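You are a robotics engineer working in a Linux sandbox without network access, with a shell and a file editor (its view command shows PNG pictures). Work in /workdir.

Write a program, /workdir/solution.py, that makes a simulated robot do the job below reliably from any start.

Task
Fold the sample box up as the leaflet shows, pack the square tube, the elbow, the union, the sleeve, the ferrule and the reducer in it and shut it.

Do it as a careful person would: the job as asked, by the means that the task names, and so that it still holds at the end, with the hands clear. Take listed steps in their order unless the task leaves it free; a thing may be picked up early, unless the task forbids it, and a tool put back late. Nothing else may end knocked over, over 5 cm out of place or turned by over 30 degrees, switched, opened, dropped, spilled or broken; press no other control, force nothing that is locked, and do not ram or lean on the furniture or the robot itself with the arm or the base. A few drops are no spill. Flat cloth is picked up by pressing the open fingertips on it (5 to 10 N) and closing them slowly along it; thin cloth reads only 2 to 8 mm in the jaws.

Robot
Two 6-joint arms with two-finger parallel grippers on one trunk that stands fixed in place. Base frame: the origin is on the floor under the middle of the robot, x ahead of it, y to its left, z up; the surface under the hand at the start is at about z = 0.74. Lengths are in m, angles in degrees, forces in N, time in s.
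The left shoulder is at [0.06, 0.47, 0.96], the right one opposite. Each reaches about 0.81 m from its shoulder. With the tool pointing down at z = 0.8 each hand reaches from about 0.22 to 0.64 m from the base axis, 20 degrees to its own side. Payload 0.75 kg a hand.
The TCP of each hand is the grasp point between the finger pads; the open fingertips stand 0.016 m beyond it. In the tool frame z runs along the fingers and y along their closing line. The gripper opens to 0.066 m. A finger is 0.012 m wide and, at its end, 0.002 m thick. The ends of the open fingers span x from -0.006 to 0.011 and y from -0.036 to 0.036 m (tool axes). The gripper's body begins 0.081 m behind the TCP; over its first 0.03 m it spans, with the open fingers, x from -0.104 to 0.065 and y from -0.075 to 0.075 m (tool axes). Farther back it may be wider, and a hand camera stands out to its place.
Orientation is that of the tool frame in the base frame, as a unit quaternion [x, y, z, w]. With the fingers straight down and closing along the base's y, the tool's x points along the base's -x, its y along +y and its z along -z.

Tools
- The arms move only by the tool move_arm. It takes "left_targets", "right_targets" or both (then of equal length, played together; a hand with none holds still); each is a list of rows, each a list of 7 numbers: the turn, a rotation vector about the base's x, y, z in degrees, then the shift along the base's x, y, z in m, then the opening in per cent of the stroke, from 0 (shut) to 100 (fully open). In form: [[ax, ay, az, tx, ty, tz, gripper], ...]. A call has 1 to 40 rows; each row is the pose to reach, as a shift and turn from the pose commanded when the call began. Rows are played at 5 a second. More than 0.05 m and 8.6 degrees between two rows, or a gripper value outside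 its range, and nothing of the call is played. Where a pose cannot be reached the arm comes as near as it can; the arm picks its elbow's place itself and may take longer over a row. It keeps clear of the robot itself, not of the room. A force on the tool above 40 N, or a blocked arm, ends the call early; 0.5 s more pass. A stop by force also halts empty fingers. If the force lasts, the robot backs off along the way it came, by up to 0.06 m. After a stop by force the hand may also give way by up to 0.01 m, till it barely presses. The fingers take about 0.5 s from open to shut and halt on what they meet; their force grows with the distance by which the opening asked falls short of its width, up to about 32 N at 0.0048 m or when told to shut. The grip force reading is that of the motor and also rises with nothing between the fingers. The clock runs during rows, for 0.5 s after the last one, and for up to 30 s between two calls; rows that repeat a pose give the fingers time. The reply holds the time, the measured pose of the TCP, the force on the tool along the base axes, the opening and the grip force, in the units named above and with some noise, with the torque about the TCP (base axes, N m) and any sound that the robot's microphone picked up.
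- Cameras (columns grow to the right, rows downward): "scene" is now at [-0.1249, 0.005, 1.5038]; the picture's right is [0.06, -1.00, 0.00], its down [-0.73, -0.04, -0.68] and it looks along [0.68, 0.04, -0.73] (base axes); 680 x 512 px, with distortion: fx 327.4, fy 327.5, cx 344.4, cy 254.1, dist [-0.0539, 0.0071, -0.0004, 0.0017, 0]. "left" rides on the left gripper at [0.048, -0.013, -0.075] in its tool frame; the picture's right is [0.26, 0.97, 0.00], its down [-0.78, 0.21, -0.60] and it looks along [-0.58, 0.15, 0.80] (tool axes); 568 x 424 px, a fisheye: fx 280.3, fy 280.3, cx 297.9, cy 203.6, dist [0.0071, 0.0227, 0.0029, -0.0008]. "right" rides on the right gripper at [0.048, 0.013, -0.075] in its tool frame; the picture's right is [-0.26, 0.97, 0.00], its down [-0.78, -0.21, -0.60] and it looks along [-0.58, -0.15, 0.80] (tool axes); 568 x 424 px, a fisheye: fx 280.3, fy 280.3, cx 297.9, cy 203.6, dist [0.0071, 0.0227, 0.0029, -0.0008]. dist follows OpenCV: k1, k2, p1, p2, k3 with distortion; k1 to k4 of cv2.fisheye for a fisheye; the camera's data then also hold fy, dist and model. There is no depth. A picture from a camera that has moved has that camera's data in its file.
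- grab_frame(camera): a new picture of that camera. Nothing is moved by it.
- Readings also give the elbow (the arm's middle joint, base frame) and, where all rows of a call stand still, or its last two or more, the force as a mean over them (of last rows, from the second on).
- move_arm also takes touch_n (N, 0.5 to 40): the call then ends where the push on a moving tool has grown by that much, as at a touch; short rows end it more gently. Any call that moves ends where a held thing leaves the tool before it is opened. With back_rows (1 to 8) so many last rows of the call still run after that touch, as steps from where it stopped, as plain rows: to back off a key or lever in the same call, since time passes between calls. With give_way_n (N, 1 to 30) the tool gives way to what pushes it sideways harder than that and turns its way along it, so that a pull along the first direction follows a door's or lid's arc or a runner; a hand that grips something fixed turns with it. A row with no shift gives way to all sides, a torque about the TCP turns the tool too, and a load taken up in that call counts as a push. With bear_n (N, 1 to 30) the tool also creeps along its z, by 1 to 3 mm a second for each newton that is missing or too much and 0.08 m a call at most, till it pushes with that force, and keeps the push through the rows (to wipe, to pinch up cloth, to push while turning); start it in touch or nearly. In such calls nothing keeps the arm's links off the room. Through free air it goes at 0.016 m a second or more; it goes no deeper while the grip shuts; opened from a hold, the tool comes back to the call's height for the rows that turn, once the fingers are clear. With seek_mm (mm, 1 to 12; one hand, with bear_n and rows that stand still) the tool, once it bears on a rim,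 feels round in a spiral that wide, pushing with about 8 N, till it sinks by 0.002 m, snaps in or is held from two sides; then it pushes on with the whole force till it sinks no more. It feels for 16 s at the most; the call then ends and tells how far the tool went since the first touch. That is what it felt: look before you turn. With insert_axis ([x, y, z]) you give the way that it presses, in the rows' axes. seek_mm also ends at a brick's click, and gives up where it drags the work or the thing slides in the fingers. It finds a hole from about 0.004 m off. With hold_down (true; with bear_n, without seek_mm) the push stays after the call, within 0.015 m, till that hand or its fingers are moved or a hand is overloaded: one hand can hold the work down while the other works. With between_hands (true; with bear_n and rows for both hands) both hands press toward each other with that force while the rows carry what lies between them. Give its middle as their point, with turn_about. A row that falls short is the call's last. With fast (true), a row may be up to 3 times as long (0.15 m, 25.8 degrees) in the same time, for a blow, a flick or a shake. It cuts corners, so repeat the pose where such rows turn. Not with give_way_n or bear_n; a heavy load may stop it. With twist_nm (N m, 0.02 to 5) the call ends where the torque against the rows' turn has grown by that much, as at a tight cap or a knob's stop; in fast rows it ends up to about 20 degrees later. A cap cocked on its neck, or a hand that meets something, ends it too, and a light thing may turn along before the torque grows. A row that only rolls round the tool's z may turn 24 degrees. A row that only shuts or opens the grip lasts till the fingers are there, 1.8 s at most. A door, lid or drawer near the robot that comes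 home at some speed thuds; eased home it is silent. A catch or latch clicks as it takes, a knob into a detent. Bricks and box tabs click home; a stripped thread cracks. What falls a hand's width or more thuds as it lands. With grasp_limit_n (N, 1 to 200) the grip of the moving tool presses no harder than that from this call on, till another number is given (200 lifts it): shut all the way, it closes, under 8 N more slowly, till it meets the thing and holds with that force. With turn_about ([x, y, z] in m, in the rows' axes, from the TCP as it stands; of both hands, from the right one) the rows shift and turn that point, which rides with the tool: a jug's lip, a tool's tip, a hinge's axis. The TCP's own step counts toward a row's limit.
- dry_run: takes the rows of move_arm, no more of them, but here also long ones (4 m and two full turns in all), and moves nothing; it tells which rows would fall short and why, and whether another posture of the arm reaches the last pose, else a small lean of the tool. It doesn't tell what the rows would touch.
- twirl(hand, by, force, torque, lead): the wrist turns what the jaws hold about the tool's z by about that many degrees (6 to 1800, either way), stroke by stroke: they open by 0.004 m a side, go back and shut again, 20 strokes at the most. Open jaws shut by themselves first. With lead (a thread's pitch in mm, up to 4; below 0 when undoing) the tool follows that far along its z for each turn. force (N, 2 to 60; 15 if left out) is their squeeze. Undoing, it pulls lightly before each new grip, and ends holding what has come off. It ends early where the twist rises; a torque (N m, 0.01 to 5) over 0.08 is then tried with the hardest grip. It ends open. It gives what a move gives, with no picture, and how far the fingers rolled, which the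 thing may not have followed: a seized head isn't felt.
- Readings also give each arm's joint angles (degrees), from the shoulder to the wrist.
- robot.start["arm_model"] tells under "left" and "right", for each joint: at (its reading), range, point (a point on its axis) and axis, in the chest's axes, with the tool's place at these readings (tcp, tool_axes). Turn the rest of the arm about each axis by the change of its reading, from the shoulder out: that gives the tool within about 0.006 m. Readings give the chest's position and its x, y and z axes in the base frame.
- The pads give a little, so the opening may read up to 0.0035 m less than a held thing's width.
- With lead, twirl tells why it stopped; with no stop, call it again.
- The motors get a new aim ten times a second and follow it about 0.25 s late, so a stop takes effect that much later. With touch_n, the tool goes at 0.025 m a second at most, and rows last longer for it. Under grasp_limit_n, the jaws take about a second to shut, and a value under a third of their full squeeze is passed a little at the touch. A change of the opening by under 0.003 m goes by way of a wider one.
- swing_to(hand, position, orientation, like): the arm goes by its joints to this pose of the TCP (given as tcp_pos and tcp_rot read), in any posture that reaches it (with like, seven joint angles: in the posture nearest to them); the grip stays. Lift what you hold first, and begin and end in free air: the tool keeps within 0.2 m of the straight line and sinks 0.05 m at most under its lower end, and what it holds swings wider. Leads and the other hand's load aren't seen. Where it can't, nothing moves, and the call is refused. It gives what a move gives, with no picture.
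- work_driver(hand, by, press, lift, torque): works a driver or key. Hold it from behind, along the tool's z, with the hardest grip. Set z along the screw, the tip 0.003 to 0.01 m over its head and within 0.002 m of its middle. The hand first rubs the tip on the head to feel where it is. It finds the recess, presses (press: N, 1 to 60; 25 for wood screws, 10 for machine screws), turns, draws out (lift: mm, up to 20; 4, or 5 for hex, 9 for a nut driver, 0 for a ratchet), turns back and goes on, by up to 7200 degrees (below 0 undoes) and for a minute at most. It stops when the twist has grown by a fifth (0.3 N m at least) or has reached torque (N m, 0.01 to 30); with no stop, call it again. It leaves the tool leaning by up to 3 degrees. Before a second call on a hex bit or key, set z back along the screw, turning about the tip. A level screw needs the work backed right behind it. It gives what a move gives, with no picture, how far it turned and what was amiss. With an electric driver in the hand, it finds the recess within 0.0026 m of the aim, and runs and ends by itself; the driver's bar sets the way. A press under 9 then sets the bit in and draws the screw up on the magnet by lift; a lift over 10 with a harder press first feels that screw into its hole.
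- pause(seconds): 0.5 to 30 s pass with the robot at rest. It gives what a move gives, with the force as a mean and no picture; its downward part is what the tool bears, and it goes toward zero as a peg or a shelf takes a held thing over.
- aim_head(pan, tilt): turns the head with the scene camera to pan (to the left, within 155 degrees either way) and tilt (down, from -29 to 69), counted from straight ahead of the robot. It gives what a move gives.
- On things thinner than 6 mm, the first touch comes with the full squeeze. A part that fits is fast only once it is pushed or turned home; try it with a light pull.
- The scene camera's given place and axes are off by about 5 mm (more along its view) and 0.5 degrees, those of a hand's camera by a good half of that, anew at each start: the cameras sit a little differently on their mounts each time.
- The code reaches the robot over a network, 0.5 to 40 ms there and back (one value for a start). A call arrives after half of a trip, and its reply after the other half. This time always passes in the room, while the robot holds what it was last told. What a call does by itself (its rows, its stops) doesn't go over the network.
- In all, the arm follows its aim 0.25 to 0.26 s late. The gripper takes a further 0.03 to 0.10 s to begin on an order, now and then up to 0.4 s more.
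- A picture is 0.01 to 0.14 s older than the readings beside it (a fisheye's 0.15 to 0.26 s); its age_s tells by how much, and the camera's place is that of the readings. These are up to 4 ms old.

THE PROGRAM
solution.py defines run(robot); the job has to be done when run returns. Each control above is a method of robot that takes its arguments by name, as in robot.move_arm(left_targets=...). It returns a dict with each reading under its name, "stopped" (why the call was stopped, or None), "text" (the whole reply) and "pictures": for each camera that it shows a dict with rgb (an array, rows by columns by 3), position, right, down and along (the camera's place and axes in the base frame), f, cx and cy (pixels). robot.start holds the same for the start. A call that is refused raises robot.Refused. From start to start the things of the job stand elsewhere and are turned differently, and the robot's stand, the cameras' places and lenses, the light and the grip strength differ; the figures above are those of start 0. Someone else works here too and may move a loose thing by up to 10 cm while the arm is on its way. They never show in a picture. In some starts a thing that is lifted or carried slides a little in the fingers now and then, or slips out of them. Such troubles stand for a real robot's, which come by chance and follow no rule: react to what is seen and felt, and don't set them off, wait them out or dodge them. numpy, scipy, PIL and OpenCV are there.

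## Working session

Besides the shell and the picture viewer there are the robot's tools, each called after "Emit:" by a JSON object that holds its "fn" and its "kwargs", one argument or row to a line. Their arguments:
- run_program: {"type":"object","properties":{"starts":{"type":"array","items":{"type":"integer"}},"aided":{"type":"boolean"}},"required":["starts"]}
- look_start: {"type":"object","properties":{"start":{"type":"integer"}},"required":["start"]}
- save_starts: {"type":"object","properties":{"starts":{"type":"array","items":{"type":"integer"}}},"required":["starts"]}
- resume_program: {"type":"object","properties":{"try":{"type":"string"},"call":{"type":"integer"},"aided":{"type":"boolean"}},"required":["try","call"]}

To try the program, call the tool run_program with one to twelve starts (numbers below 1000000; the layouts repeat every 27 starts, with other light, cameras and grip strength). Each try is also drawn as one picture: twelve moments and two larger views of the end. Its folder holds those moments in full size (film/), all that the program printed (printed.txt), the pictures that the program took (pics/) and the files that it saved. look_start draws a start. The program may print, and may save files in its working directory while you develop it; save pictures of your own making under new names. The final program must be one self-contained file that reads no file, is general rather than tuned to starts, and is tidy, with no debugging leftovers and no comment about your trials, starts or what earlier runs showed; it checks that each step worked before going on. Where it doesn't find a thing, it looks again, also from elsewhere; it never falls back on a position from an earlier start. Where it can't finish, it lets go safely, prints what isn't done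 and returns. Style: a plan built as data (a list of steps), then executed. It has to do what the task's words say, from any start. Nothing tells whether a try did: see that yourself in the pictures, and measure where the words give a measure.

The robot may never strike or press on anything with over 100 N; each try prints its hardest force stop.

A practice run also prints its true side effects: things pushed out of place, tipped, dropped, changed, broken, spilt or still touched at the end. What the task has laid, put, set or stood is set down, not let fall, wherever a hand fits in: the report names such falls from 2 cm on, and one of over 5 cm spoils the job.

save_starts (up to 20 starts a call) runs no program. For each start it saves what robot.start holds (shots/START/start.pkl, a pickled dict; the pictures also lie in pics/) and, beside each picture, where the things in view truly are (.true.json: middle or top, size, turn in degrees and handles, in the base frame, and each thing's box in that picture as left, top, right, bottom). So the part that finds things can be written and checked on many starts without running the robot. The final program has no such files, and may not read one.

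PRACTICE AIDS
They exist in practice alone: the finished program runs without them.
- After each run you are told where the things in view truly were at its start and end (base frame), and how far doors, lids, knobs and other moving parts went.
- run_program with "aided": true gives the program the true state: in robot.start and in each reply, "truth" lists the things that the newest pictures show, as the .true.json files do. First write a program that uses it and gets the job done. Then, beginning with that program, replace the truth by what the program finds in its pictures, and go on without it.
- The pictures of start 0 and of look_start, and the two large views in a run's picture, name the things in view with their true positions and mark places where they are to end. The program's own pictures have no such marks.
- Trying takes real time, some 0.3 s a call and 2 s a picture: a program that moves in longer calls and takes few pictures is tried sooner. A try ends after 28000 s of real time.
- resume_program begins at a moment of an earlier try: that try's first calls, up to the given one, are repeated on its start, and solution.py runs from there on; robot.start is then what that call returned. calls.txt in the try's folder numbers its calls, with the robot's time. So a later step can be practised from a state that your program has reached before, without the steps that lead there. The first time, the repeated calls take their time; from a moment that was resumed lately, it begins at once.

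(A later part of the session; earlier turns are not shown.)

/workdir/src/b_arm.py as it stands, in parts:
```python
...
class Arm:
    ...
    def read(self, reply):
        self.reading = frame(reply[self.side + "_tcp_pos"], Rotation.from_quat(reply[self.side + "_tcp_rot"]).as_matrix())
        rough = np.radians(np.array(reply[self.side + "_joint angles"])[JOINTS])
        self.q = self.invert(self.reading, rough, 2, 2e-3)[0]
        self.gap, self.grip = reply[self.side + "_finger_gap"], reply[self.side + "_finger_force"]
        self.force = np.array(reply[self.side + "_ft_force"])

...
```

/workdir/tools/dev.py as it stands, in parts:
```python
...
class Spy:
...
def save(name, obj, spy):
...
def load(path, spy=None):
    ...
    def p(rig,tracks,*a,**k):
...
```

```bash
cd /workdir; cat src/f_parts.py; ls runs/089_start11 runs/089_start23 | tr '\n' ' '
```

```text
# ---------------------------------------------------------------- the parts

def ring(centre, axis, radius, corners=24, phase=0.0):
    """The corners of a regular polygon round an axis that is level or upright."""
    first = X if abs(axis[2]) > 0.9 else np.cross(Z, axis)
    angles = np.radians(phase + np.arange(corners) * 360 / corners)[:, None]
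    return np.add(centre, radius * (first * np.cos(angles) + np.cross(axis, first) * np.sin(angles)))


def turned(*profile):
    """The rings of an upright round part, from pairs of height and radius."""
    return [ring(Z * height, Z, radius) for height, radius in profile]


def bent_pipe(bend, socket):
    stations = [(-45, -socket), (-45, -socket / 2), *((angle, 0) for angle in range(-45, 46, 15)), (45, socket / 2), (45, socket)]
    return [ring(bend * (Y + heading(angle - 90)) + heading(angle) * more + Z * 0.012, heading(angle), 0.0115, 16)
            for angle, more in stations]


class Grip:
    """A place to grip a part, with y along the jaws' closing line: how far the hand may lean there, by which angles
    the closing jaws may turn the part, and what speaks against it."""

    def __init__(self, x=0.0, y=0.0, yaw=0.0, lean=45, skews=(0,), cost=0.0):
        self.pose, self.lean, self.skews, self.cost = frame((x, y, 0)) @ turn(Z, yaw), lean, skews, cost


SKEWS = (0, -15, 15, -30, 30)
# The elbow is best taken by a straight end: in its bend a finger can get wedged.
ELBOW_GRIPS = ([Grip(0.024 * end, 0.013, 90 - 45 * end + yaw, lean) for end in (-1, 1) for yaw, lean in ((180, 45), (0, 15))]
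               + [Grip(yaw=yaw, skews=SKEWS, cost=25) for yaw in (0, 180)])


class Kind:
    """A kind of part. Its frame lies on the table under its middle.

    rings are cross sections that span its shape; after a turn by period it looks the same (0 if it is round).
    The jaws meet its width with the fingertips at height. Each colour of its palette is given like PLAIN's.
    It shows the colour of its mark on each of the marked sets of rings.
    """

    def __init__(self, rings, period, width, height, palette, mark=None, marked=(), grips=None):
        self.rings, self.period, self.width, self.height, self.palette = rings, period, width, height, palette
        self.points, self.mark, self.marked = np.vstack(rings), mark or palette[0], marked
        self.grips = grips or [Grip(skews=SKEWS if period else (0,))]

    def pieces(self, pose):
        """The part as convex pieces, each given by its corners."""
        return [apply(pose, np.vstack(pair)) for pair in zip(self.rings, self.rings[1:])]

    def opening(self, spare):
        return min(self.width + spare, STROKE)

    def yaws(self, step):
        return np.arange(0, self.period or 1, step)


def square(x):
    return ring((x, 0, 0.01), X, 0.0141, 4, 45)


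# Colours against the table's: log red/green, log green/blue, log brightness, and how far each may stray.
PLAIN = [((0, 0, -0.08), (0.05, 0.06, 0.22)), ((0.18, 0.23, -0.15), (0.05, 0.06, 0.4))]
SURE = 0.62
BORE = ((0.03, 0.05, -2.3), (0.2, 0.25, 0.8))
KINDS = {
    "square tube": Kind([square(x) for x in np.linspace(-0.04, 0.04, 17)], 180, 0.02, 0.005,
                        [((0.85, 0.05, -0.7), (0.38, 0.14, 0.7)), ((0, -0.03, 0.25), (0.06, 0.06, 0.3)), ((0, -0.04, -0.6), (0.06, 0.06, 0.35))],
                        None, [np.vstack([square(x), square(x * 0.88)]) for x in (-0.04, 0.04)]),
    "elbow": Kind(bent_pipe(0.027, 0.017), 360, 0.024, 0.004, [((0.5, 0.38, -0.55), (0.14, 0.14, 0.6))], grips=ELBOW_GRIPS),
    "union": Kind([ring((x, 0, 0.015), X, *((0.0173, 6) if abs(x) < 0.0075 else (0.0105, 16)))
                   for x in (-0.022, -0.015, -0.008, -0.007, 0, 0.007, 0.008, 0.015, 0.022)], 180, 0.034, 0.006,
                  [((0.02, 0.21, -0.5), (0.05, 0.08, 0.6)), ((0, 0.05, 0.45), (0.05, 0.08, 0.2))]),
    "sleeve": Kind(turned((0, 0.0165), (0.01, 0.0165), (0.02, 0.0165)), 0, 0.033, 0.005,
                   [((0.18, 0.45, -0.75), (0.07, 0.15, 0.4)), ((0.1, 0.25, -1.8), (0.1, 0.15, 0.6))]),
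    "ferrule": Kind(turned((0, 0.0252), (0.003, 0.0252), (0.0075, 0.0127), (0.0215, 0.0127)), 0, 0.0254, 0.01,
                    [((0, -0.03, -0.6), (0.05, 0.06, 0.3))], BORE, turned((0.0215, 0.008))),
    "reducer": Kind(turned((0, 0.0212), (0.006, 0.0212), (0.015, 0.0173), (0.024, 0.0134), (0.03, 0.0134)), 0, 0.042, 0.002,
                    [((0, -0.03, -1.4), (0.06, 0.09, 0.3)), ((0, 0, -2.3), (0.15, 0.2, 0.7))]),
}


def find_table(picture):
    """The corners of the table's top as far as the arms work on it: the near right one and the far left one."""
    def edge(first, way, length, beside, otherwise):
        steps = np.arange(0, length, 0.004)
        places = np.array([*first, TABLE]) + steps[:, None] * way + np.linspace(-1, 1, 61)[:, None, None] * beside
        light = picture.sample(picture.light, picture.project(places))
        drops = np.flatnonzero(np.median(light[:, :-2] - light[:, 2:], 0) > 0.12)
        return np.abs(first @ way[:2] + steps[drops[0] + 1]) if len(drops) else otherwise

    return np.array([(edge((0.36, 0), -X, 0.16, 0.5 * Y, 0.22), -edge((0.45, -0.45), -Y, 0.33, 0.12 * X, 0.6)),
                     (0.8, edge((0.45, 0.45), Y, 0.33, 0.12 * X, 0.6))])


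class TopView:
    """A square of a picture laid out as seen from above, with its colours taken against those of the table."""

    def __init__(self, picture, centre, half, cell, height=0.01):
        self.eye, self.cell, self.level = picture.pose[:3, 3], cell, TABLE + height
        steps = np.arange(-int(half / cell), int(half / cell) + 1) * cell
        self.places = np.stack(np.broadcast_arrays(centre[0] + steps[:, None], centre[1] + steps, self.level), -1)
        pixels = picture.project(self.places)
        self.colours = np.stack([picture.sample(layer, pixels) for layer in picture.colours], -1).astype(np.float32)
        light, shown = self.colours[..., 2], picture.sample(picture.hidden, pixels, 1.0) < 0.5
        ground = np.where(shown, light, np.median(light[shown]) if shown.any() else 0).astype(np.float32)
        light -= cv2.resize(median_filter(cv2.resize(ground, None, fx=cell / 0.01, fy=cell / 0.01), 13), light.shape)
        self.edges = edge_field(self.colours * np.float32([2, 2, 1]), 0.05)

    def likeness(self, palette):
        return np.max([np.exp(-0.5 * (((self.colours - colour) / stray) ** 2).sum(-1)) for colour, stray in palette], 0)

    def template(self, kind, pose):
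        """The part's area less its surroundings, its marks and the edges that it shows."""
        reach = int(0.058 / self.cell)

        def shadow(pieces):
            mask = np.zeros((2 * reach + 1,) * 2, np.uint8)
            for piece in pieces:
                sight = piece - self.eye
                spots = (self.eye + sight * ((self.level - self.eye[2]) / sight[:, 2:]) - pose[:3, 3]) / self.cell + reach
                cv2.fillConvexPoly(mask, cv2.convexHull(np.round(spots[:, 1::-1] * 16).astype(np.int32)), 1, shift=4)
            return gaussian_filter(mask.astype(np.float32), 0.8)

        area = shadow(kind.pieces(pose))
        rim = gaussian_filter(area, 0.005 / self.cell) * (1 - area)
        marks = shadow([apply(pose, piece) for piece in kind.marked]) if kind.marked else area
        edges = edge_field(area[..., None], 0.3) + (0 if kind.period else edge_field(shadow([apply(pose, kind.rings[-1])])[..., None], 0.3))
        return np.dstack([0.8 * area / area.sum() - 0.6 * rim / rim.sum(), 0.4 * (len(kind.marked) or 1) * (marks / marks.sum() - rim / rim.sum()),
                          0.6 * edges / np.linalg.norm(edges, axis=2).sum()])

    def match(self, kind, yaws, allowed):
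        """The score and pose of the best fit of a part, among these turns and the allowed places."""
        image = np.dstack([self.likeness(kind.palette) - self.likeness(PLAIN), self.likeness([kind.mark]), self.edges]).astype(np.float32)
        middle, best = self.places[len(image) // 2, len(image) // 2] * (1, 1, 0) + Z * TABLE, (-np.inf, None)
        for yaw in yaws:
            template = self.template(kind, frame(middle) @ turn(Z, yaw)).astype(np.float32)
            scores = cv2.matchTemplate(cv2.copyMakeBorder(image, *[len(template) // 2] * 4, cv2.BORDER_REPLICATE), template, cv2.TM_CCORR)
            scores = np.where(allowed, scores, -9)
            spot = np.unravel_index(scores.argmax(), scores.shape)
            if scores[spot] > best[0]:
                best = (scores[spot], frame([*self.places[spot][:2], TABLE]) @ turn(Z, yaw))
        return best

    def within(self, place, distance):
        return np.linalg.norm(self.places[..., :2] - place[:2], axis=2) < distance


def edge_field(image, soft):
    """Strength (up to 1) and doubled direction of the edges in an image of several layers."""
    down, right = np.gradient(image, axis=(0, 1))
    return np.stack([(down * down - right * right).sum(-1), 2 * (down * right).sum(-1)], -1) / (
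        (down * down + right * right).sum(-1, keepdims=True) + soft ** 2)


def refine_part(picture, kind, pose, distance):
    """Fits a part closely within some distance of a pose. Gives the score and the pose."""
    fine = 0.0008 if picture.fisheye else 0.0015
    for cell, span, yaws in ((0.002, distance, kind.yaws(15)), (fine, 0.008, np.linspace(-12, 12, 9) if kind.period else [0])):
        view = TopView(picture, pose[:3, 3], span + 0.07, cell)
        score, pose = view.match(kind, np.add(yaws, bearing(pose[:3, 0])), view.within(pose[:3, 3], span))
    return score, pose


def search_table(picture, names, table):
    """Looks for parts all over the table. Gives what it sees as score, pose and name."""
    sights = []
    for view in (TopView(picture, (0.5, y), 0.4, 0.003) for y in (-0.36, 0.36)):
        for name in names:
            allowed = ((view.places[..., :2] > table[0] + 0.008) & (view.places[..., :2] < table[1] - 0.008)).all(2)
            for _ in range(2):
                score, pose = view.match(KINDS[name], KINDS[name].yaws(30), allowed)
                allowed = allowed & ~view.within(pose[:3, 3], 0.04)
                if score > 0.25:
                    sights.append((*refine_part(picture, KINDS[name], pose, 0.012), name))
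    return sights


def best_sights(sights, known=()):
    """The pose of each part that was seen for sure, no two of them in one place."""
    found = dict(known)
    for score, pose, name in sorted(sights, key=lambda sight: -sight[0]):
        if score > SURE and name not in found and all(apart(pose, other)[0] > 0.028 for other in found.values()):
            found[name] = pose
    return found


class Ground:
    """For a few levels over the table, maps of the distance to the nearest thing that is higher than that."""

    LEVELS, CELL, LOW = np.array([0.003, 0.01, 0.018, 0.026, 0.034]), 0.002, np.array([0.0, -0.8])

    def __init__(self, pieces):
        heights = np.zeros((500, 800), np.float32)
        for piece in sorted(pieces, key=lambda piece: piece[:, 2].max()):
            outline = cv2.convexHull(np.round((piece[:, :2] - self.LOW)[:, ::-1] / self.CELL * 16).astype(np.int32))
            cv2.fillConvexPoly(heights, outline, float(piece[:, 2].max() - TABLE), shift=4)
        self.maps = np.array([cv2.distanceTransform(np.uint8(heights <= level), cv2.DIST_L2, 5) for level in self.LEVELS])

    def room(self, points):
        """How far each set of points keeps from all that stands here. Points above the box's walls are free."""
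        cells = np.clip(np.round((points[..., :2] - self.LOW) / self.CELL).astype(int), 0, np.array(self.maps.shape[1:]) - 1)
        height = points[..., 2] - TABLE
        level = np.maximum(np.searchsorted(self.LEVELS, height - 0.002) - 1, 0)
        return np.where(height < 0.058, self.maps[level, cells[..., 0], cells[..., 1]] * self.CELL, 1).min(-1)
runs/089_start11: calls.txt feel.txt film film.png log.txt part031.pkl part038.pkl part040.pkl part047.pkl part456.pkl part464.pkl part475.pkl part486.pkl pics printed.txt s0_27.pkl s10_212.pkl s11_272.pkl s12_300.pkl s13_392.pkl s14_420.pkl s15_452.pkl s16_454.pkl s1_29.pkl s2_47.pkl s3_88.pkl s4_129.pkl s5_146.pkl s6_156.pkl s7_168.pkl s8_178.pkl s9_202.pkl solution.py view053.pkl view059.pkl view088.pkl view094.pkl view100.pkl view129.pkl view135.pkl view146.pkl view156.pkl view168.pkl view178.pkl view191.pkl view202.pkl view212.pkl view217.pkl view243.pkl view248.pkl view272.pkl view278.pkl view300.pkl view306.pkl view312.pkl view318.pkl view324.pkl view330.pkl view336.pkl view342.pkl view348.pkl view371.pkl view392.pkl view398.pkl view420.pkl view426.pkl view432.pkl view443.pkl view452.pkl view460.pkl view468.pkl view479.pkl  runs/089_start23: calls.txt feel.txt film film.png log.txt part031.pkl part038.pkl part040.pkl part047.pkl part415.pkl part423.pkl part434.pkl part445.pkl pics printed.txt s0_27.pkl s10_212.pkl s11_280.pkl s12_317.pkl s13_351.pkl s14_379.pkl s15_411.pkl s16_413.pkl s1_29.pkl s2_47.pkl s3_90.pkl s4_131.pkl s5_148.pkl s6_158.pkl s7_168.pkl s8_178.pkl s9_202.pkl solution.py view053.pkl view090.pkl view096.pkl view102.pkl view131.pkl view137.pkl view148.pkl view158.pkl view168.pkl view178.pkl view191.pkl view202.pkl view212.pkl view217.pkl view247.pkl view252.pkl view280.pkl view286.pkl view317.pkl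 view323.pkl view329.pkl view351.pkl view357.pkl view379.pkl view385.pkl view391.pkl view402.pkl view411.pkl view419.pkl view427.pkl view438.pkl 
```

```bash
cd /workdir; cat tools/lib.py; grep -oh '([0-9]* squ [0-9.]* d[0-9]* e[0-9/-]*' runs/089_*/log.txt runs/083_*/log.txt | awk '{printf "%s ", $3}'; echo; cat > /tmp/p1.py <<'E'
import sys,pickle,glob
exec(open('/workdir/tools/lib.py').read())
ims=[]
for f in sys.argv[1:]:
    d=pickle.load(open(f,'rb')); p=d['pic']; rgb=cv2.imdecode(np.frombuffer(p['png'],np.uint8),1)
    ims.append(rgb[::-1,::-1])
while len(ims)%2: ims.append(ims[0]*0)
Image.fromarray(np.vstack([np.hstack(ims[i:i+2]) for i in range(0,len(ims),2)])).save('/tmp/a.png')
E
python3 /tmp/p1.py runs/089_start11/part456.pkl runs/089_start23/part415.pkl runs/089_start24/part501.pkl runs/089_start24/part508.pkl
```

```text
import glob,pickle,json,os,sys
from PIL import Image,ImageDraw
for f in sorted(glob.glob('/workdir/src/[a-y]_*.py')): exec(compile(open(f).read(),f,'exec'))
np.set_printoptions(precision=4,suppress=True,linewidth=200)
def loadpic(png):
    d=json.load(open(png[:-4]+'.json')); d['rgb']=np.array(Image.open(png).convert('RGB')); p=Picture(d); p.cast=p.table_cast(); return p
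def truth(s):
    seen={}
    for c in ['scene','left','right']:
        for t in json.load(open(f'/workdir/shots/{s}/pics/000_{c}.true.json'))['things']: seen.setdefault(t['name'],t)
    return seen
def unpack_pic(d):
    rgb=cv2.imdecode(np.frombuffer(d['png'],np.uint8),1); P=d['pose']
    p=Picture(dict(rgb=rgb,right=P[:3,0],down=P[:3,1],along=P[:3,2],position=P[:3,3],f=d['focal'][0],fy=d['focal'][1],cx=d['centre'][0],cy=d['centre'][1],dist=d['dist'],model='fisheye' if d['fisheye'] else None))
    p.cast=d.get('cast') or p.table_cast()
    dark = p.light < np.percentile(p.light, 90) - 0.95
    dark &= p.warmth < np.median(p.warmth[dark]) + 0.3
    p.hidden = cv2.dilate(cv2.morphologyEx(dark.astype(np.float32), cv2.MORPH_OPEN, np.ones((4, 4))), np.ones((5, 5)))
    return p
def true_pose(n,t):
    c=np.array(t['centre']); P=frame((c[0],c[1],TABLE))@turn(Z,t['yaw'])
    if n=='elbow': P=P@turn(Z,45)@frame((0,-.0105,0))
    return P
0.55 0.55 0.32 0.30 0.82 0.98 0.82 1.06 0.96 0.94 0.93 0.97 1.14 0.98 1.04 0.85 0.83 0.97 0.95 0.97 1.10 0.83 0.87 0.92 1.08 0.96 0.97 0.99 1.07 1.01 1.00 0.61 0.61 0.16 0.26 0.81 1.06 1.03 0.97 1.02 1.04 0.79 0.72 0.61 0.90 0.98 0.76 0.90 0.90 1.11 0.97 1.01 1.07 0.98 1.07 0.94 1.16 0.95 0.98 0.91 0.99 0.83 0.88 
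```

View /tmp/a.png

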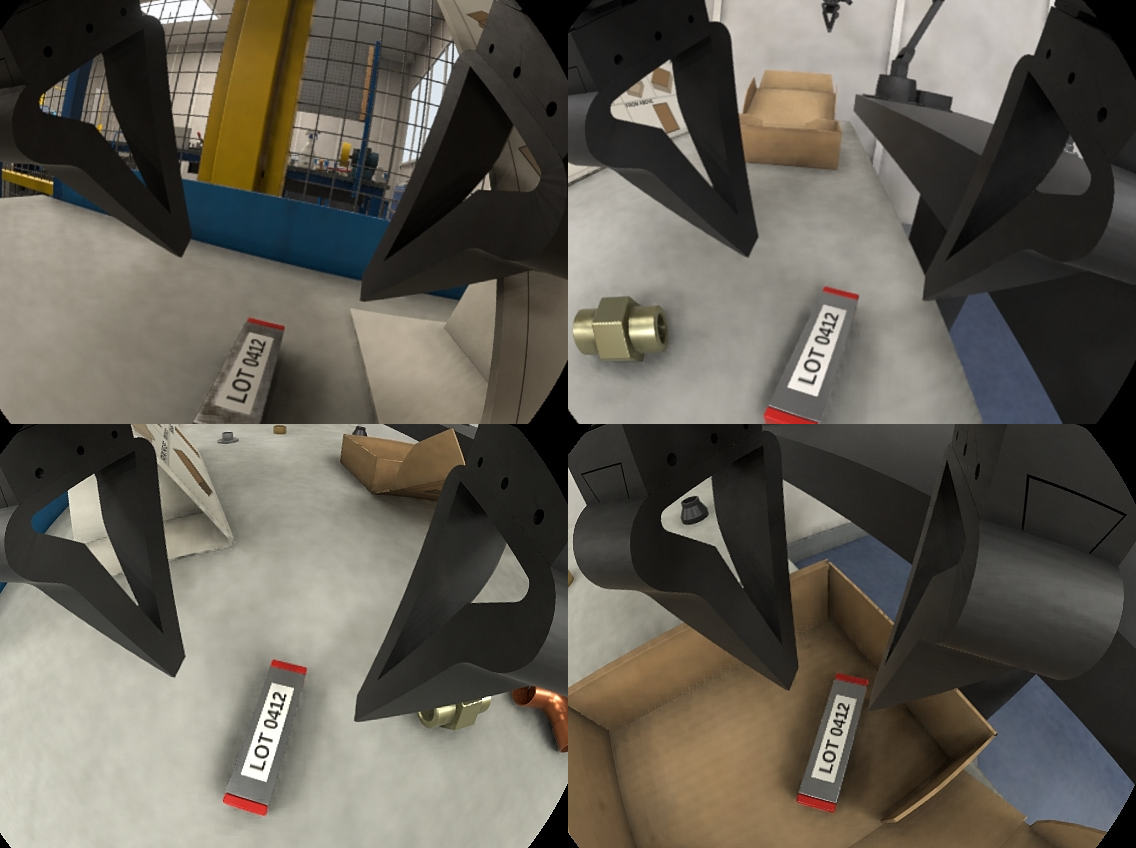

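```bash
cd /workdir; cat > /tmp/p2.py <<'E'
import sys,pickle,glob
for f in sorted(glob.glob(sys.argv[1]+'/part[45]*.pkl')):
    d=pickle.load(open(f,'rb')); t=d['truth']
    print(f[-11:],d['name'],d['pose'][:2,3].round(3),[(n[:5],t[n]['now'],t[n]['call']) for n in t if 'wing' in n],t['sample box']['centre'])
E
python3 /tmp/p2.py runs/089_start24; sed -n '519,530p' runs/089_start24/calls.txt | cut -c1-200; ls runs/089_start24/film runs/089_start24/pics | tr '\n' ' ' | cut -c1-3000
```

```text
part501.pkl square tube [0.633 0.39 ] [('left ', 91.9, 501), ('right', 91.4, 501)] [0.352, 0.003, 0.741]
part508.pkl square tube [0.303 0.02 ] [('left ', 91.9, 507), ('right', 91.4, 503)] [0.352, 0.003, 0.741]
part510.pkl elbow [0.424 0.41 ] [('left ', 91.9, 510), ('right', 91.4, 510)] [0.352, 0.003, 0.741]
part517.pkl elbow [0.365 0.014] [('left ', 91.9, 512), ('right', 91.4, 512)] [0.352, 0.003, 0.741]
part519.pkl union [0.523 0.391] [('left ', 91.9, 519), ('right', 78.3, 519)] [0.354, 0.004, 0.741]
part533.pkl union [0.524 0.394] [('left ', 91.9, 533), ('right', 78.3, 533)] [0.354, 0.004, 0.741]
part541.pkl union [0.415 0.019] [('left ', 91.9, 536), ('right', 78.3, 540)] [0.354, 0.004, 0.741]
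part543.pkl sleeve [ 0.524 -0.351] [('left ', 91.9, 536), ('right', 78.3, 540)] [0.354, 0.004, 0.741]
part553.pkl sleeve [ 0.363 -0.028] [('left ', 91.9, 548), ('right', 78.3, 553)] [0.354, 0.004, 0.741]
part555.pkl ferrule [ 0.656 -0.276] [('left ', 91.8, 555), ('right', 78.3, 555)] [0.354, 0.004, 0.741]
part562.pkl ferrule [ 0.41  -0.025] [('left ', 91.8, 557), ('right', 78.3, 562)] [0.354, 0.004, 0.741]
part564.pkl reducer [ 0.304 -0.35 ] [('left ', 91.8, 564), ('right', 78.3, 564)] [0.354, 0.004, 0.741]
part571.pkl reducer [ 0.307 -0.03 ] [('left ', 91.8, 566), ('right', 78.3, 571)] [0.354, 0.004, 0.741]
519 944.3 s grab_frame
520 946.7 s move_arm
521 948.7 s move_arm
522 951.1 s move_arm
523 953.1 s move_arm
524 955.2 s move_arm
525 957.2 s move_arm
526 963.1 s move_arm
527 963.1 s grab_frame
528 963.1 s grab_frame
529 963.2 s grab_frame
530 969.9 s move_arm
runs/089_start24/film: 00_0s.png 01_105s.png 02_241s.png 03_430s.png 04_558s.png 05_624s.png 06_748s.png 07_815s.png 08_888s.png 09_1022s.png 10_1147s.png 11_1238s.png  runs/089_start24/pics: 000_left.json 000_left.png 000_right.json 000_right.png 000_scene.json 000_scene.png 004_scene.json 004_scene.png 006_left.json 006_left.png 007_right.json 007_right.png 010_left.json 010_left.png 011_right.json 011_right.png 013_left.json 013_left.png 014_right.json 014_right.png 016_left.json 016_left.png 017_right.json 017_right.png 020_left.json 020_left.png 021_right.json 021_right.png 023_left.json 023_left.png 024_right.json 024_right.png 026_left.json 026_left.png 027_right.json 027_right.png 030_scene.json 030_scene.png 032_scene.json 032_scene.png 035_right.json 035_right.png 044_right.json 044_right.png 046_left.json 046_left.png 055_left.json 055_left.png 058_right.json 058_right.png 067_right.json 067_right.png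 070_left.json 070_left.png 079_left.json 079_left.png 084_scene.json 084_scene.png 085_left.json 085_left.png 086_right.json 086_right.png 127_scene.json 127_scene.png 128_left.json 128_left.png 129_right.json 129_right.png 133_scene.json 133_scene.png 134_left.json 134_left.png 135_right.json 135_right.png 139_scene.json 139_scene.png 140_left.json 140_left.png 141_right.json 141_right.png 172_scene.json 172_scene.png 173_left.json 173_left.png 174_right.json 174_right.png 178_scene.json 178_scene.png 179_left.json 179_left.png 180_right.json 180_right.png 190_scene.json 190_scene.png 191_left.json 191_left.png 192_right.json 192_right.png 201_scene.json 201_scene.png 202_left.json 202_left.png 203_right.json 203_right.png 212_scene.json 212_scene.png 213_left.json 213_left.png 214_right.json 214_right.png 223_scene.json 223_scene.png 224_left.json 224_left.png 225_right.json 225_right.png 237_scene.json 237_scene.png 238_left.json 238_left.png 239_right.json 239_right.png 249_scene.json 249_scene.png 250_left.json 250_left.png 251_right.json 251_right.png 260_scene.json 260_scene.png 261_left.json 261_left.png 262_right.json 262_right.png 265_scene.json 265_scene.png 266_left.json 266_left.png 267_right.json 267_right.png 294_scene.json 294_scene.png 295_left.json 295_left.png 296_right.json 296_right.png 300_scene.json 300_scene.png 301_left.json 301_left.png 302_right.json 302_right.png 348_scene.json 348_scene.png 349_left.json 349_left.png 350_right.json 350_right.png 354_scene.json 354_scene.png 355_left.json 355_left.png 356_right.json 356_right.png 360_scene.json 360_scene.png 361_left.json 361_left.png 362_right.json 362_right.png 366_scene.json 366_scene.png 367_left.json 367_left.png 368_right.json 368_right.png 372_scene.json 372_scene.png 373_left.json 373_left.png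 374_right.json 374_right.png 378_scene.json 378_scene.png 379_left.json 379_left.png 380_right.json 380_right.png 384_scene.json 384_scene.png 385_left.json 385_left.png 386_right.json 386_right.png 390_scene.json 390_scene.png 391_left.json 391_left.png 392_right
```

View /workdir/runs/089_start24/film.png

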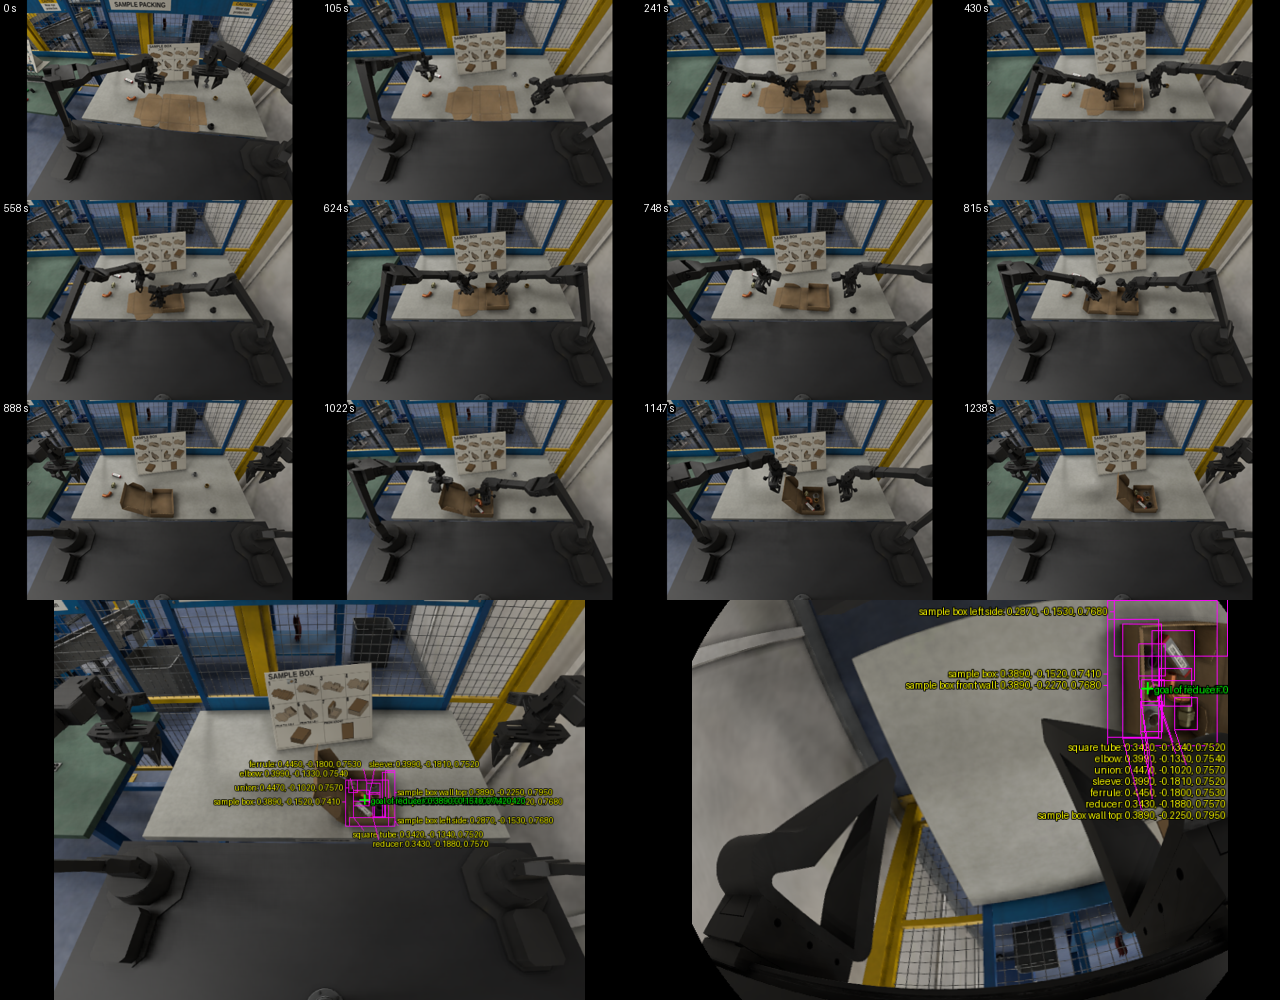

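```bash
cd /workdir; sed -n '505,522p' runs/089_start24/calls.txt | tr '\n' ';'; echo; sed -n 1,120p src/c_box.py
```

```text
505 910.0 s move_arm;506 912.1 s move_arm;507 914.1 s move_arm;508 914.1 s grab_frame;509 922.0 s move_arm;510 922.0 s grab_frame;511 924.5 s move_arm;512 926.4 s move_arm;513 933.4 s move_arm;514 935.8 s move_arm;515 937.3 s move_arm;516 939.2 s move_arm;517 939.3 s grab_frame;518 944.3 s move_arm;519 944.3 s grab_frame;520 946.7 s move_arm;521 948.7 s move_arm;522 951.1 s move_arm;


# ---------------------------------------------------------------- the box

def mirrored(half):
    return half + [(-x, y) for x, y in reversed(half)]


def blank_panels():
    """Each panel of the flat blank: its parent, a point on its crease, the way it extends from there, its outline.

    The blank's frame has its origin in the middle of the floor, y toward the lid and z up.
    """
    panels = {
        "floor": (None, (0, 0), Y, mirrored([(0.101, -0.0746), (0.101, 0.0746)])),
        "front": ("floor", (0, -0.0746), -Y, mirrored([(0.1015, -0.1288), (0.1015, -0.0746)])),
        "top": ("front", (0, -0.1288), -Y, mirrored([(0.099, -0.1333), (0.099, -0.1288)])),
        "inner": ("top", (0, -0.1333), -Y, mirrored([(0.096, -0.185), (0.099, -0.1333)])),
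        "back": ("floor", (0, 0.0746), Y, mirrored([(0.101, 0.0746), (0.101, 0.1285)])),
        "lid": ("back", (0, 0.1285), Y, mirrored([(0.0975, 0.1285), (0.0975, 0.2705)])),
        "flap": ("lid", (0, 0.2705), Y, mirrored([(0.093, 0.2705), (0.0805, 0.317)])),
    }
    side = [(0.101, -0.0722), (0.1553, -0.0722), (0.1553, 0.0722), (0.101, 0.0722)]
    front_ear = [(0.1033, -0.1305), (0.1445, -0.1305), (0.1535, -0.111), (0.1535, -0.0722), (0.1033, -0.0722)]
    back_ear = [(0.1033, 0.0722), (0.1535, 0.0722), (0.1535, 0.112), (0.1435, 0.1315), (0.1033, 0.1315)]
    wing = [(0.0975, 0.1345), (0.105, 0.1362), (0.113, 0.141), (0.129, 0.1585), (0.144, 0.186), (0.144, 0.2495),
            (0.0975, 0.266)]
    for sign, mark in ((1, "+"), (-1, "-")):
        for name, parent, pivot, way, outline in (
                ("side", "floor", (0.101, 0), X, side),
                ("front ear", "side" + mark, (0.128, -0.0722), -Y, front_ear),
                ("back ear", "side" + mark, (0.128, 0.0722), Y, back_ear),
                ("wing", "lid", (0.0975, 0.2), X, wing)):
            panels[name + mark] = (parent, (sign * pivot[0], pivot[1]), way * [sign, 1, 1],
                                   [(sign * x, y) for x, y in outline[::sign]])
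    return {name: (parent, np.array([*pivot, 0.0]), way, np.array([(x, y, 0.0) for x, y in outline]))
            for name, (parent, pivot, way, outline) in panels.items()}


PANELS = blank_panels()
NAMES = list(PANELS)


def carried_by(name):
    """The panel and all that hang on it."""
    return [name] + [further for other in NAMES if PANELS[other][0] == name for further in carried_by(other)]


def edge_samples(step=0.005):
    """Points along the cut edges and creases: panel, place, outward normal and the panel beyond a crease (or -1)."""
    rows = []
    for index, (name, (parent, pivot, way, outline)) in enumerate(PANELS.items()):
        for first, second in zip(outline, np.roll(outline, -1, 0)):
            length = np.linalg.norm(second - first)
            normal = np.cross(unit(second - first), Z)
            count = int(length / step) if length > 0.007 else 0
            for share in (np.arange(count) + 0.5) / max(count, 1):
                place = first + share * (second - first)
                if any(PANELS[child][0] == name and abs((place - PANELS[child][1]) @ PANELS[child][2]) < 1e-4
                       for child in NAMES):
                    continue
                crease = parent is not None and abs((place - pivot) @ way) < 1e-4
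                rows.append((index, place, normal, NAMES.index(parent) if crease else -1))
    return [np.array(column) for column in zip(*rows)]


EDGES = edge_samples()


class Box:
    """Where the floor of the box lies and how far each crease is folded (degrees)."""

    def __init__(self, pose, angles=None):
        self.pose = pose
        self.angles = dict.fromkeys(NAMES[1:], 0.0) | (angles or {})

    def changed(self, angles):
        return Box(self.pose, self.angles | angles)

    def frames(self):
        """For each panel, the motion that takes its flat outline to where it is."""
        frames = {"floor": self.pose}
        for name, (parent, pivot, way, _) in PANELS.items():
            if parent:
                frames[name] = frames[parent] @ turn(np.cross(way, Z), self.angles[name], pivot)
        return frames

    def corners(self):
        return {name: apply(pose, PANELS[name][3]) for name, pose in self.frames().items()}

    def surface(self):
        """Points all over those panels that stand off the table."""
        shares = np.linspace(0, 1, 7)[:, None]
        points = np.vstack([first + shares * (second - first) for corners in self.corners().values()
                            for first, second in combinations(corners[::1 + len(corners) // 7], 2)])
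        return points[points[:, 2] >= min(TABLE + 0.01, points[:, 2].max())]

    def cast(self, origin, rays):
        """For each ray, the first panel that it meets (-1 for none) and how far away."""
        nearest, which = np.full(len(rays), np.inf), np.full(len(rays), -1)
        for index, (name, pose) in enumerate(self.frames().items()):
            start, ways = apply(inverse(pose), origin), rays @ pose[:3, :3]
            reach = -start[2] / np.where(np.abs(ways[:, 2]) < 1e-9, 1e-9, ways[:, 2])
            outline = PANELS[name][3][:, :2]
            sides = np.roll(outline, -1, 0) - outline
            inward = np.column_stack([-sides[:, 1], sides[:, 0]])
            spots = start[:2] + ways[:, :2] * reach[:, None]
            hit = (spots @ inward.T >= (outline * inward).sum(1)).all(1) & (reach > 0) & (reach < nearest)
            nearest[hit], which[hit] = reach[hit], index
        return which, nearest


def match_edges(picture, box, span):
    """Looks up to span pixels across each visible edge of the box for that edge in the picture.

    Gives, for the edges in view: panel, place on the flat blank, direction of search, pixel found and weight.
    """
    panel, flat, normal, beyond = EDGES
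    frames = np.array(list(box.frames().values()))[panel]
    axes, eye = frames[:, :3, :3], picture.pose[:3, 3]
```

```bash
cd /workdir; sed -n 120,220p src/c_box.py; cat src/f_track.py
```

```text
    axes, eye = frames[:, :3, :3], picture.pose[:3, 3]
    places = np.einsum("nij,nj->ni", axes, flat) + frames[:, :3, 3]
    outward = np.einsum("nij,nj->ni", axes, normal)
    sight = unit(eye - places)
    facing = (axes[:, :, 2] * sight).sum(1)
    lift = np.sign(facing) * np.where((beyond < 0) & ((outward * sight).sum(1) > 0), -0.5, 0.5) * CARD
    flat = flat + np.outer(lift, Z)
    places = places + axes[:, :, 2] * lift[:, None]
    pixels = picture.project(places)
    tangent = picture.project(places + 1e-4 * np.cross(axes[:, :, 2], outward)) - pixels
    across = unit(np.column_stack([tangent[:, 1], -tangent[:, 0]]))
    across *= np.sign(((picture.project(places + 1e-4 * outward) - pixels) * across).sum(1))[:, None]
    distance = np.linalg.norm(eye - places, axis=1)
    seen = (box.cast(eye, -sight)[1] > distance - 0.006) & (picture.sample(picture.hidden, pixels, 1) < 0.5)
    panel, flat, beyond, pixels, across, distance = (a[seen] for a in (panel, flat, beyond, pixels, across, distance))
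    if not seen.any():
        return panel, flat, across, pixels, distance
    margin = np.maximum(2.5, 0.004 * picture.focal[0] / distance)[:, None]
    inside = box.cast(eye, picture.rays(pixels - across * margin))[0]
    outside = box.cast(eye, picture.rays(pixels + across * margin))[0]
    normals = np.array([pose[:3, 2] for pose in box.frames().values()])
    rim = (inside >= 0) & (outside < 0)
    level = (inside >= 0) & (outside >= 0) & ((normals[inside] * normals[outside]).sum(1) > 0.97)
    line = level & (beyond >= 0)
    fold = (inside >= 0) & (outside >= 0) & ~level

    steps = np.arange(-span - 4, span + 4.01, 0.5)
    grid = pixels[:, None] + across[:, None] * steps[:, None]
    warmth, light = picture.sample(picture.warmth, grid), picture.sample(picture.light, grid)
    blocked = picture.sample(picture.hidden, grid, 1) > 0.1
    score = np.zeros((len(pixels), len(steps) - 16))
    score[rim] = (warmth[:, 5:-11] - warmth[:, 11:-5])[rim] / 0.25
    if span <= 8:
        score[line] = ((light[:, :-16] + light[:, 16:]) / 2 - light[:, 8:-8])[line] / 0.05
    score[fold] = np.abs(light[:, 6:-10] - light[:, 10:-6])[fold] / 0.08
    score[blocked[:, :-16] | blocked[:, 16:] | blocked[:, 8:-8]] = 0
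    rows = np.arange(len(pixels))
    best = np.clip((score * (1 - 0.5 * (steps[8:-8] / span) ** 2)).argmax(1), 1, score.shape[1] - 2)
    before, peak, after = score[rows, best - 1], score[rows, best], score[rows, best + 1]
    shift = steps[8:-8][best] + 0.25 * np.clip((before - after) / np.minimum(before - 2 * peak + after, -1e-9), -1, 1)
    weight = (peak > 0.55) * np.where(rim, 1.0, 0.35)
    keep = (rim | fold | (line & (span <= 8))) & ~blocked[:, len(steps) // 2]
    return panel[keep], flat[keep], across[keep], (pixels + across * shift[:, None])[keep], weight[keep]


def edge_equations(picture, box, match, creases):
    """Misfit of matched edges in pixels, and its slopes by a twist of the box (about its middle) and by its creases."""
    panel, flat, across, found, _ = match
    frames = box.frames()
    poses = np.array(list(frames.values()))[panel]
    places = np.einsum("nij,nj->ni", poses[:, :3, :3], flat) + poses[:, :3, 3]
    pixels = picture.project(places)
    slope = np.column_stack([((picture.project(places + 1e-5 * axis) - pixels) * across).sum(1) / 1e-5 for axis in (X, Y, Z)])
    columns = [np.cross(places - box.pose[:3, 3], slope), slope]
    for name in creases:
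        _, pivot, way, _ = PANELS[name]
        motion = np.cross(frames[name][:3, :3] @ np.cross(way, Z), places - apply(frames[name], pivot))
        columns.append(((motion * slope).sum(1) * np.isin(panel, [NAMES.index(n) for n in carried_by(name)]))[:, None])
    return ((found - pixels) * across).sum(1), np.hstack(columns)


def shifted(pose, step):
    """The pose after a twist about its own origin, in the room's axes."""
    return frame(pose[:3, 3] + step[3:6], rot(step[:3]) @ pose[:3, :3])


def fit_view(picture, box, spans):
    """Fits all six freedoms of the box to one picture. Gives the pose, its information matrix and the share that fits."""
    box = Box(box.pose, box.angles)
    information, share = np.zeros((6, 6)), 0.0
    for span in spans:
        match = match_edges(picture, box, span)
        if len(match[0]) < 40:
            return box.pose, information, 0.0
        for _ in range(4):
            misfit, slopes = edge_equations(picture, box, match, [])
            weight = match[4] / (1 + (misfit / (0.2 * span + 0.1)) ** 2)
            information = slopes.T @ (slopes * weight[:, None])
            steady = np.diag([300] * 3 + [3e4] * 3) * span / 10
            box.pose = shifted(box.pose, np.linalg.solve(information + steady, slopes.T @ (weight * misfit)))
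        share = ((np.abs(misfit) < 1.5) & (match[4] > 0)).mean()
    return box.pose, information, share


def find_box(picture, box, yaws):
    """The box's pose, by laying its outline over a top view of the table at each of these turns. None if it isn't there."""
    cell, low, eye = 0.005, np.array([-0.2, -0.85]), picture.pose[:3, 3]
    xs, ys = np.meshgrid(np.arange(260) * cell + low[0], np.arange(340) * cell + low[1], indexing="ij")
    brown = picture.sample(picture.brown, picture.project(np.stack([xs, ys, np.full_like(xs, TABLE)], -1)))
    best = (0.4, None)
    for yaw in yaws:
        pose, shape = box.pose @ turn(Z, yaw), np.zeros((181, 181), np.uint8)
        for corners in Box(pose, box.angles).corners().values():
            spots = eye + (corners - eye) * (TABLE - eye[2]) / (corners - eye)[:, 2:] - pose[:3, 3]
            cv2.fillConvexPoly(shape, np.round((spots[:, 1::-1] / cell + 90) * 8).astype(np.int32), 1, shift=3)
        template = 2.0 * shape - cv2.dilate(shape, np.ones((9, 9), np.uint8))
        template /= np.abs(template).sum()
        _, score, _, (column, row) = cv2.minMaxLoc(cv2.matchTemplate(brown.astype(np.float32), template.astype(np.float32), cv2.TM_CCORR))
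        if score > best[0]:
            best = (score, frame([*low + (np.array([row, column]) + 90) * cell, pose[2, 3]], pose[:3, :3]))
    return best[1]


# ---------------------------------------------------------------- following the box

def fit_box(pictures, box, doubts, spans):
    """Fits the box's place on the table and its creases to pictures, each of which may be a little off.

    doubts gives for each crease how many degrees it may differ from the angle that the box has now.
    Gives the fitted box and, for each of its edge points in view, whether the pictures confirm it.
    """
    creases, guess = list(doubts), box
    box, size = Box(box.pose, box.angles), 6 + len(doubts)
    prior = 1 / np.r_[1e-4, 1e-4, 0.3, 0.05, 0.05, 1e-5, np.radians(list(doubts.values())),
                      np.tile([0.006] * 3 + [0.002] * 3, len(pictures))] ** 2
    errors = np.zeros((len(pictures), 6))
    for span in spans:
        matches = [match_edges(picture, Box(shifted(box.pose, error), box.angles), span * (1 if picture.fisheye else 0.4) + 1)
                   for picture, error in zip(pictures, errors)]
        for _ in range(3):
            state = np.r_[np.zeros(6), np.radians([box.angles[name] - guess.angles[name] for name in creases]), errors.ravel()]
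            information, pull, fits = np.diag(prior), -prior * state, [[False]]
            for index, (picture, match) in enumerate(zip(pictures, matches)):
                if len(match[0]):
                    misfit, slopes = edge_equations(picture, Box(shifted(box.pose, errors[index]), box.angles), match, creases)
                    weight = match[4] / (1 + (misfit / (0.2 * span + 0.3)) ** 2) / (1 + 0.3 * span)
                    columns = np.r_[:size, size + 6 * index + np.arange(6)]
                    slopes = np.hstack([slopes, slopes[:, :6]])
                    information[np.ix_(columns, columns)] += slopes.T @ (slopes * weight[:, None])
                    pull[columns] += slopes.T @ (weight * misfit)
                    fits.append((np.abs(misfit) < 1.5) & (match[4] > 0))
            step = np.linalg.solve(information, pull)
            box.pose = shifted(box.pose, step[:6] * [0, 0, 1, 1, 1, 0])
            box.angles |= {name: box.angles[name] + np.degrees(change) for name, change in zip(creases, step[6:])}
            errors += step[size:].reshape(-1, 6)
    return box, np.concatenate(fits)


def cover(pictures, box):
    """How many square centimetres of card the box's outline covers in the pictures, less what else it covers."""
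    shares, total = np.linspace(0, 0.75, 4)[:, None], 0.0
    rims = [(corners[:, None] + shares * (np.roll(corners, -1, 0) - corners)[:, None]).reshape(-1, 3) for corners in box.corners().values()]
    for picture in pictures:
        brown = picture.brown[::2, ::2]
        mask = np.zeros(brown.shape, np.uint8)
        for rim in np.split(picture.project(np.vstack(rims)), np.cumsum([len(rim) for rim in rims[:-1]])):
            cv2.fillPoly(mask, [np.round(rim * 8).astype(np.int32)], 1, shift=4)
        total += brown[mask > 0].sum() * (200 * apart(picture.pose, box.pose)[0] / picture.focal[0]) ** 2
    return total


def fit_creases(pictures, box, expected, spans):
    """Fits a box some of whose creases should have gone to new angles, but may have stayed or stopped on the way.

    Gives the box that the pictures bear out best and the share of its edges that they confirm.
    """
    old = {name: box.angles[name] for name in expected}
    guesses = [expected, old, {name: (old[name] + angle) / 2 for name, angle in expected.items()}]
    for angles in guesses[:2]:
        for name in [*expected] * min(len(expected), 2):
            angles = max((angles | {name: angle} for angle in (angles[name], *range(-30 * ("ear" in name), 121, 10))),
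                         key=lambda angles: cover(pictures, box.changed(angles)) - abs(angles[name] - expected[name]) / 50)
        guesses.append(angles)
    fits = []
    for index, angles in enumerate(guesses):
        if all(any(abs(angles[name] - earlier[name]) > 12 for name in angles) for earlier in guesses[:index]):
            fitted, confirmed = fit_box(pictures, box.changed(angles), dict.fromkeys(NAMES[1:], 2.0) | dict.fromkeys(angles, 8.0), spans)
            fits.append((cover(pictures, fitted) + 0.25 * confirmed.sum() - 0.4 * (~confirmed).sum() + 3 * (index == 0), fitted, confirmed.mean()))
    return max(fits, key=lambda fit: fit[0])[1:]
```

```bash
cd /workdir; ls -lt tools exp | head -50; ls -lt /tmp/*.py | head -20
```

```text
tools:
total 64
-rw-r--r-- 1 agent agent 15149 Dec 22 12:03 dev.py
-rw-r--r-- 1 agent agent  1321 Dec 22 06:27 lib.py
-rw-r--r-- 1 agent agent   290 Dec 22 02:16 ed.py
-rw-r--r-- 1 agent agent  2394 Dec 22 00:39 slots.py
-rw-r--r-- 1 agent agent   948 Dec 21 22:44 resid.py
-rw-r--r-- 1 agent agent  1361 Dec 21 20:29 fric.py
-rw-r--r-- 1 agent agent  1307 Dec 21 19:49 kp.py
-rw-r--r-- 1 agent agent   306 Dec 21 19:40 build.py
-rw-r--r-- 1 agent agent  1303 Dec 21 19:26 kin.py
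-rw-r--r-- 1 agent agent  2146 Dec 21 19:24 ba.py
-rw-r--r-- 1 agent agent  3259 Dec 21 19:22 flat.py
-rw-r--r-- 1 agent agent  1890 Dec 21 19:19 cam.py
-rw-r--r-- 1 agent agent   706 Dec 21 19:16 mont.py

exp:
total 84
-rw-r--r-- 1 agent agent  332 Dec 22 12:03 r.py
-rw-r--r-- 1 agent agent  209 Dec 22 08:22 w.py
-rw-r--r-- 1 agent agent  259 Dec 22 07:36 full.py
-rw-r--r-- 1 agent agent  109 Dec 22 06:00 f15.py
-rw-r--r-- 1 agent agent 2075 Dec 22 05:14 e16.py
-rw-r--r-- 1 agent agent 2132 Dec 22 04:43 e15.py
-rw-r--r-- 1 agent agent 2142 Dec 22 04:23 e14.py
-rw-r--r-- 1 agent agent 1847 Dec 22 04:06 e13.py
-rw-r--r-- 1 agent agent  204 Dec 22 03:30 e12.py
-rw-r--r-- 1 agent agent  203 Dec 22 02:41 e11.py
-rw-r--r-- 1 agent agent  316 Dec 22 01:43 e10.py
-rw-r--r-- 1 agent agent  556 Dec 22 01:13 e9.py
-rw-r--r-- 1 agent agent 1206 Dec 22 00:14 e8.py
-rw-r--r-- 1 agent agent  666 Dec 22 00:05 e6.py
-rw-r--r-- 1 agent agent  184 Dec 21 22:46 e5.py
-rw-r--r-- 1 agent agent 1417 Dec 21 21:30 e7.py
-rw-r--r-- 1 agent agent 1241 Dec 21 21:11 trial.py
-rw-r--r-- 1 agent agent 1347 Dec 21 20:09 e4.py
-rw-r--r-- 1 agent agent  946 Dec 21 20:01 e3.py
-rw-r--r-- 1 agent agent 1618 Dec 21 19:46 e2.py
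-rw-r--r-- 1 agent agent 2224 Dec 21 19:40 e1.py
-rw-r--r-- 1 agent agent    268 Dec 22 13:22 /tmp/p2.py
-rw-r--r-- 1 agent agent    364 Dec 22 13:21 /tmp/p1.py
-rw-r--r-- 1 agent agent   1861 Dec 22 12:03 /tmp/e.py
-rw-r--r-- 1 agent agent    882 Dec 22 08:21 /tmp/c.py
-rw-r--r-- 1 agent agent 101255 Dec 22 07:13 /tmp/solution_081_dirty.py
-rw-r--r-- 1 agent agent   1345 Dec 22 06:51 /tmp/e1.py
-rw-r--r-- 1 agent agent   1460 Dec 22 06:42 /tmp/p5.py
-rw-r--r-- 1 agent agent    880 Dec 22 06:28 /tmp/p6.py
-rw-r--r-- 1 agent agent   5440 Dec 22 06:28 /tmp/e3.py
-rw-r--r-- 1 agent agent    493 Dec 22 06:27 /tmp/v9.py
-rw-r--r-- 1 agent agent   3071 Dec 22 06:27 /tmp/e2.py
-rw-r--r-- 1 agent agent    479 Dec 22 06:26 /tmp/v8.py
-rw-r--r-- 1 agent agent    461 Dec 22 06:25 /tmp/v7.py
-rw-r--r-- 1 agent agent    303 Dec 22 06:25 /tmp/v6.py
-rw-r--r-- 1 agent agent    664 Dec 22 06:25 /tmp/v5.py
-rw-r--r-- 1 agent agent    718 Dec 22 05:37 /tmp/p3.py
-rw-r--r-- 1 agent agent   1261 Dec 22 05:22 /tmp/p4.py
-rw-r--r-- 1 agent agent   1999 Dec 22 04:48 /tmp/p.py
-rw-r--r-- 1 agent agent   4608 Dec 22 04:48 /tmp/ed1.py
-rw-r--r-- 1 agent agent   1080 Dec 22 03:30 /tmp/t1.py
```

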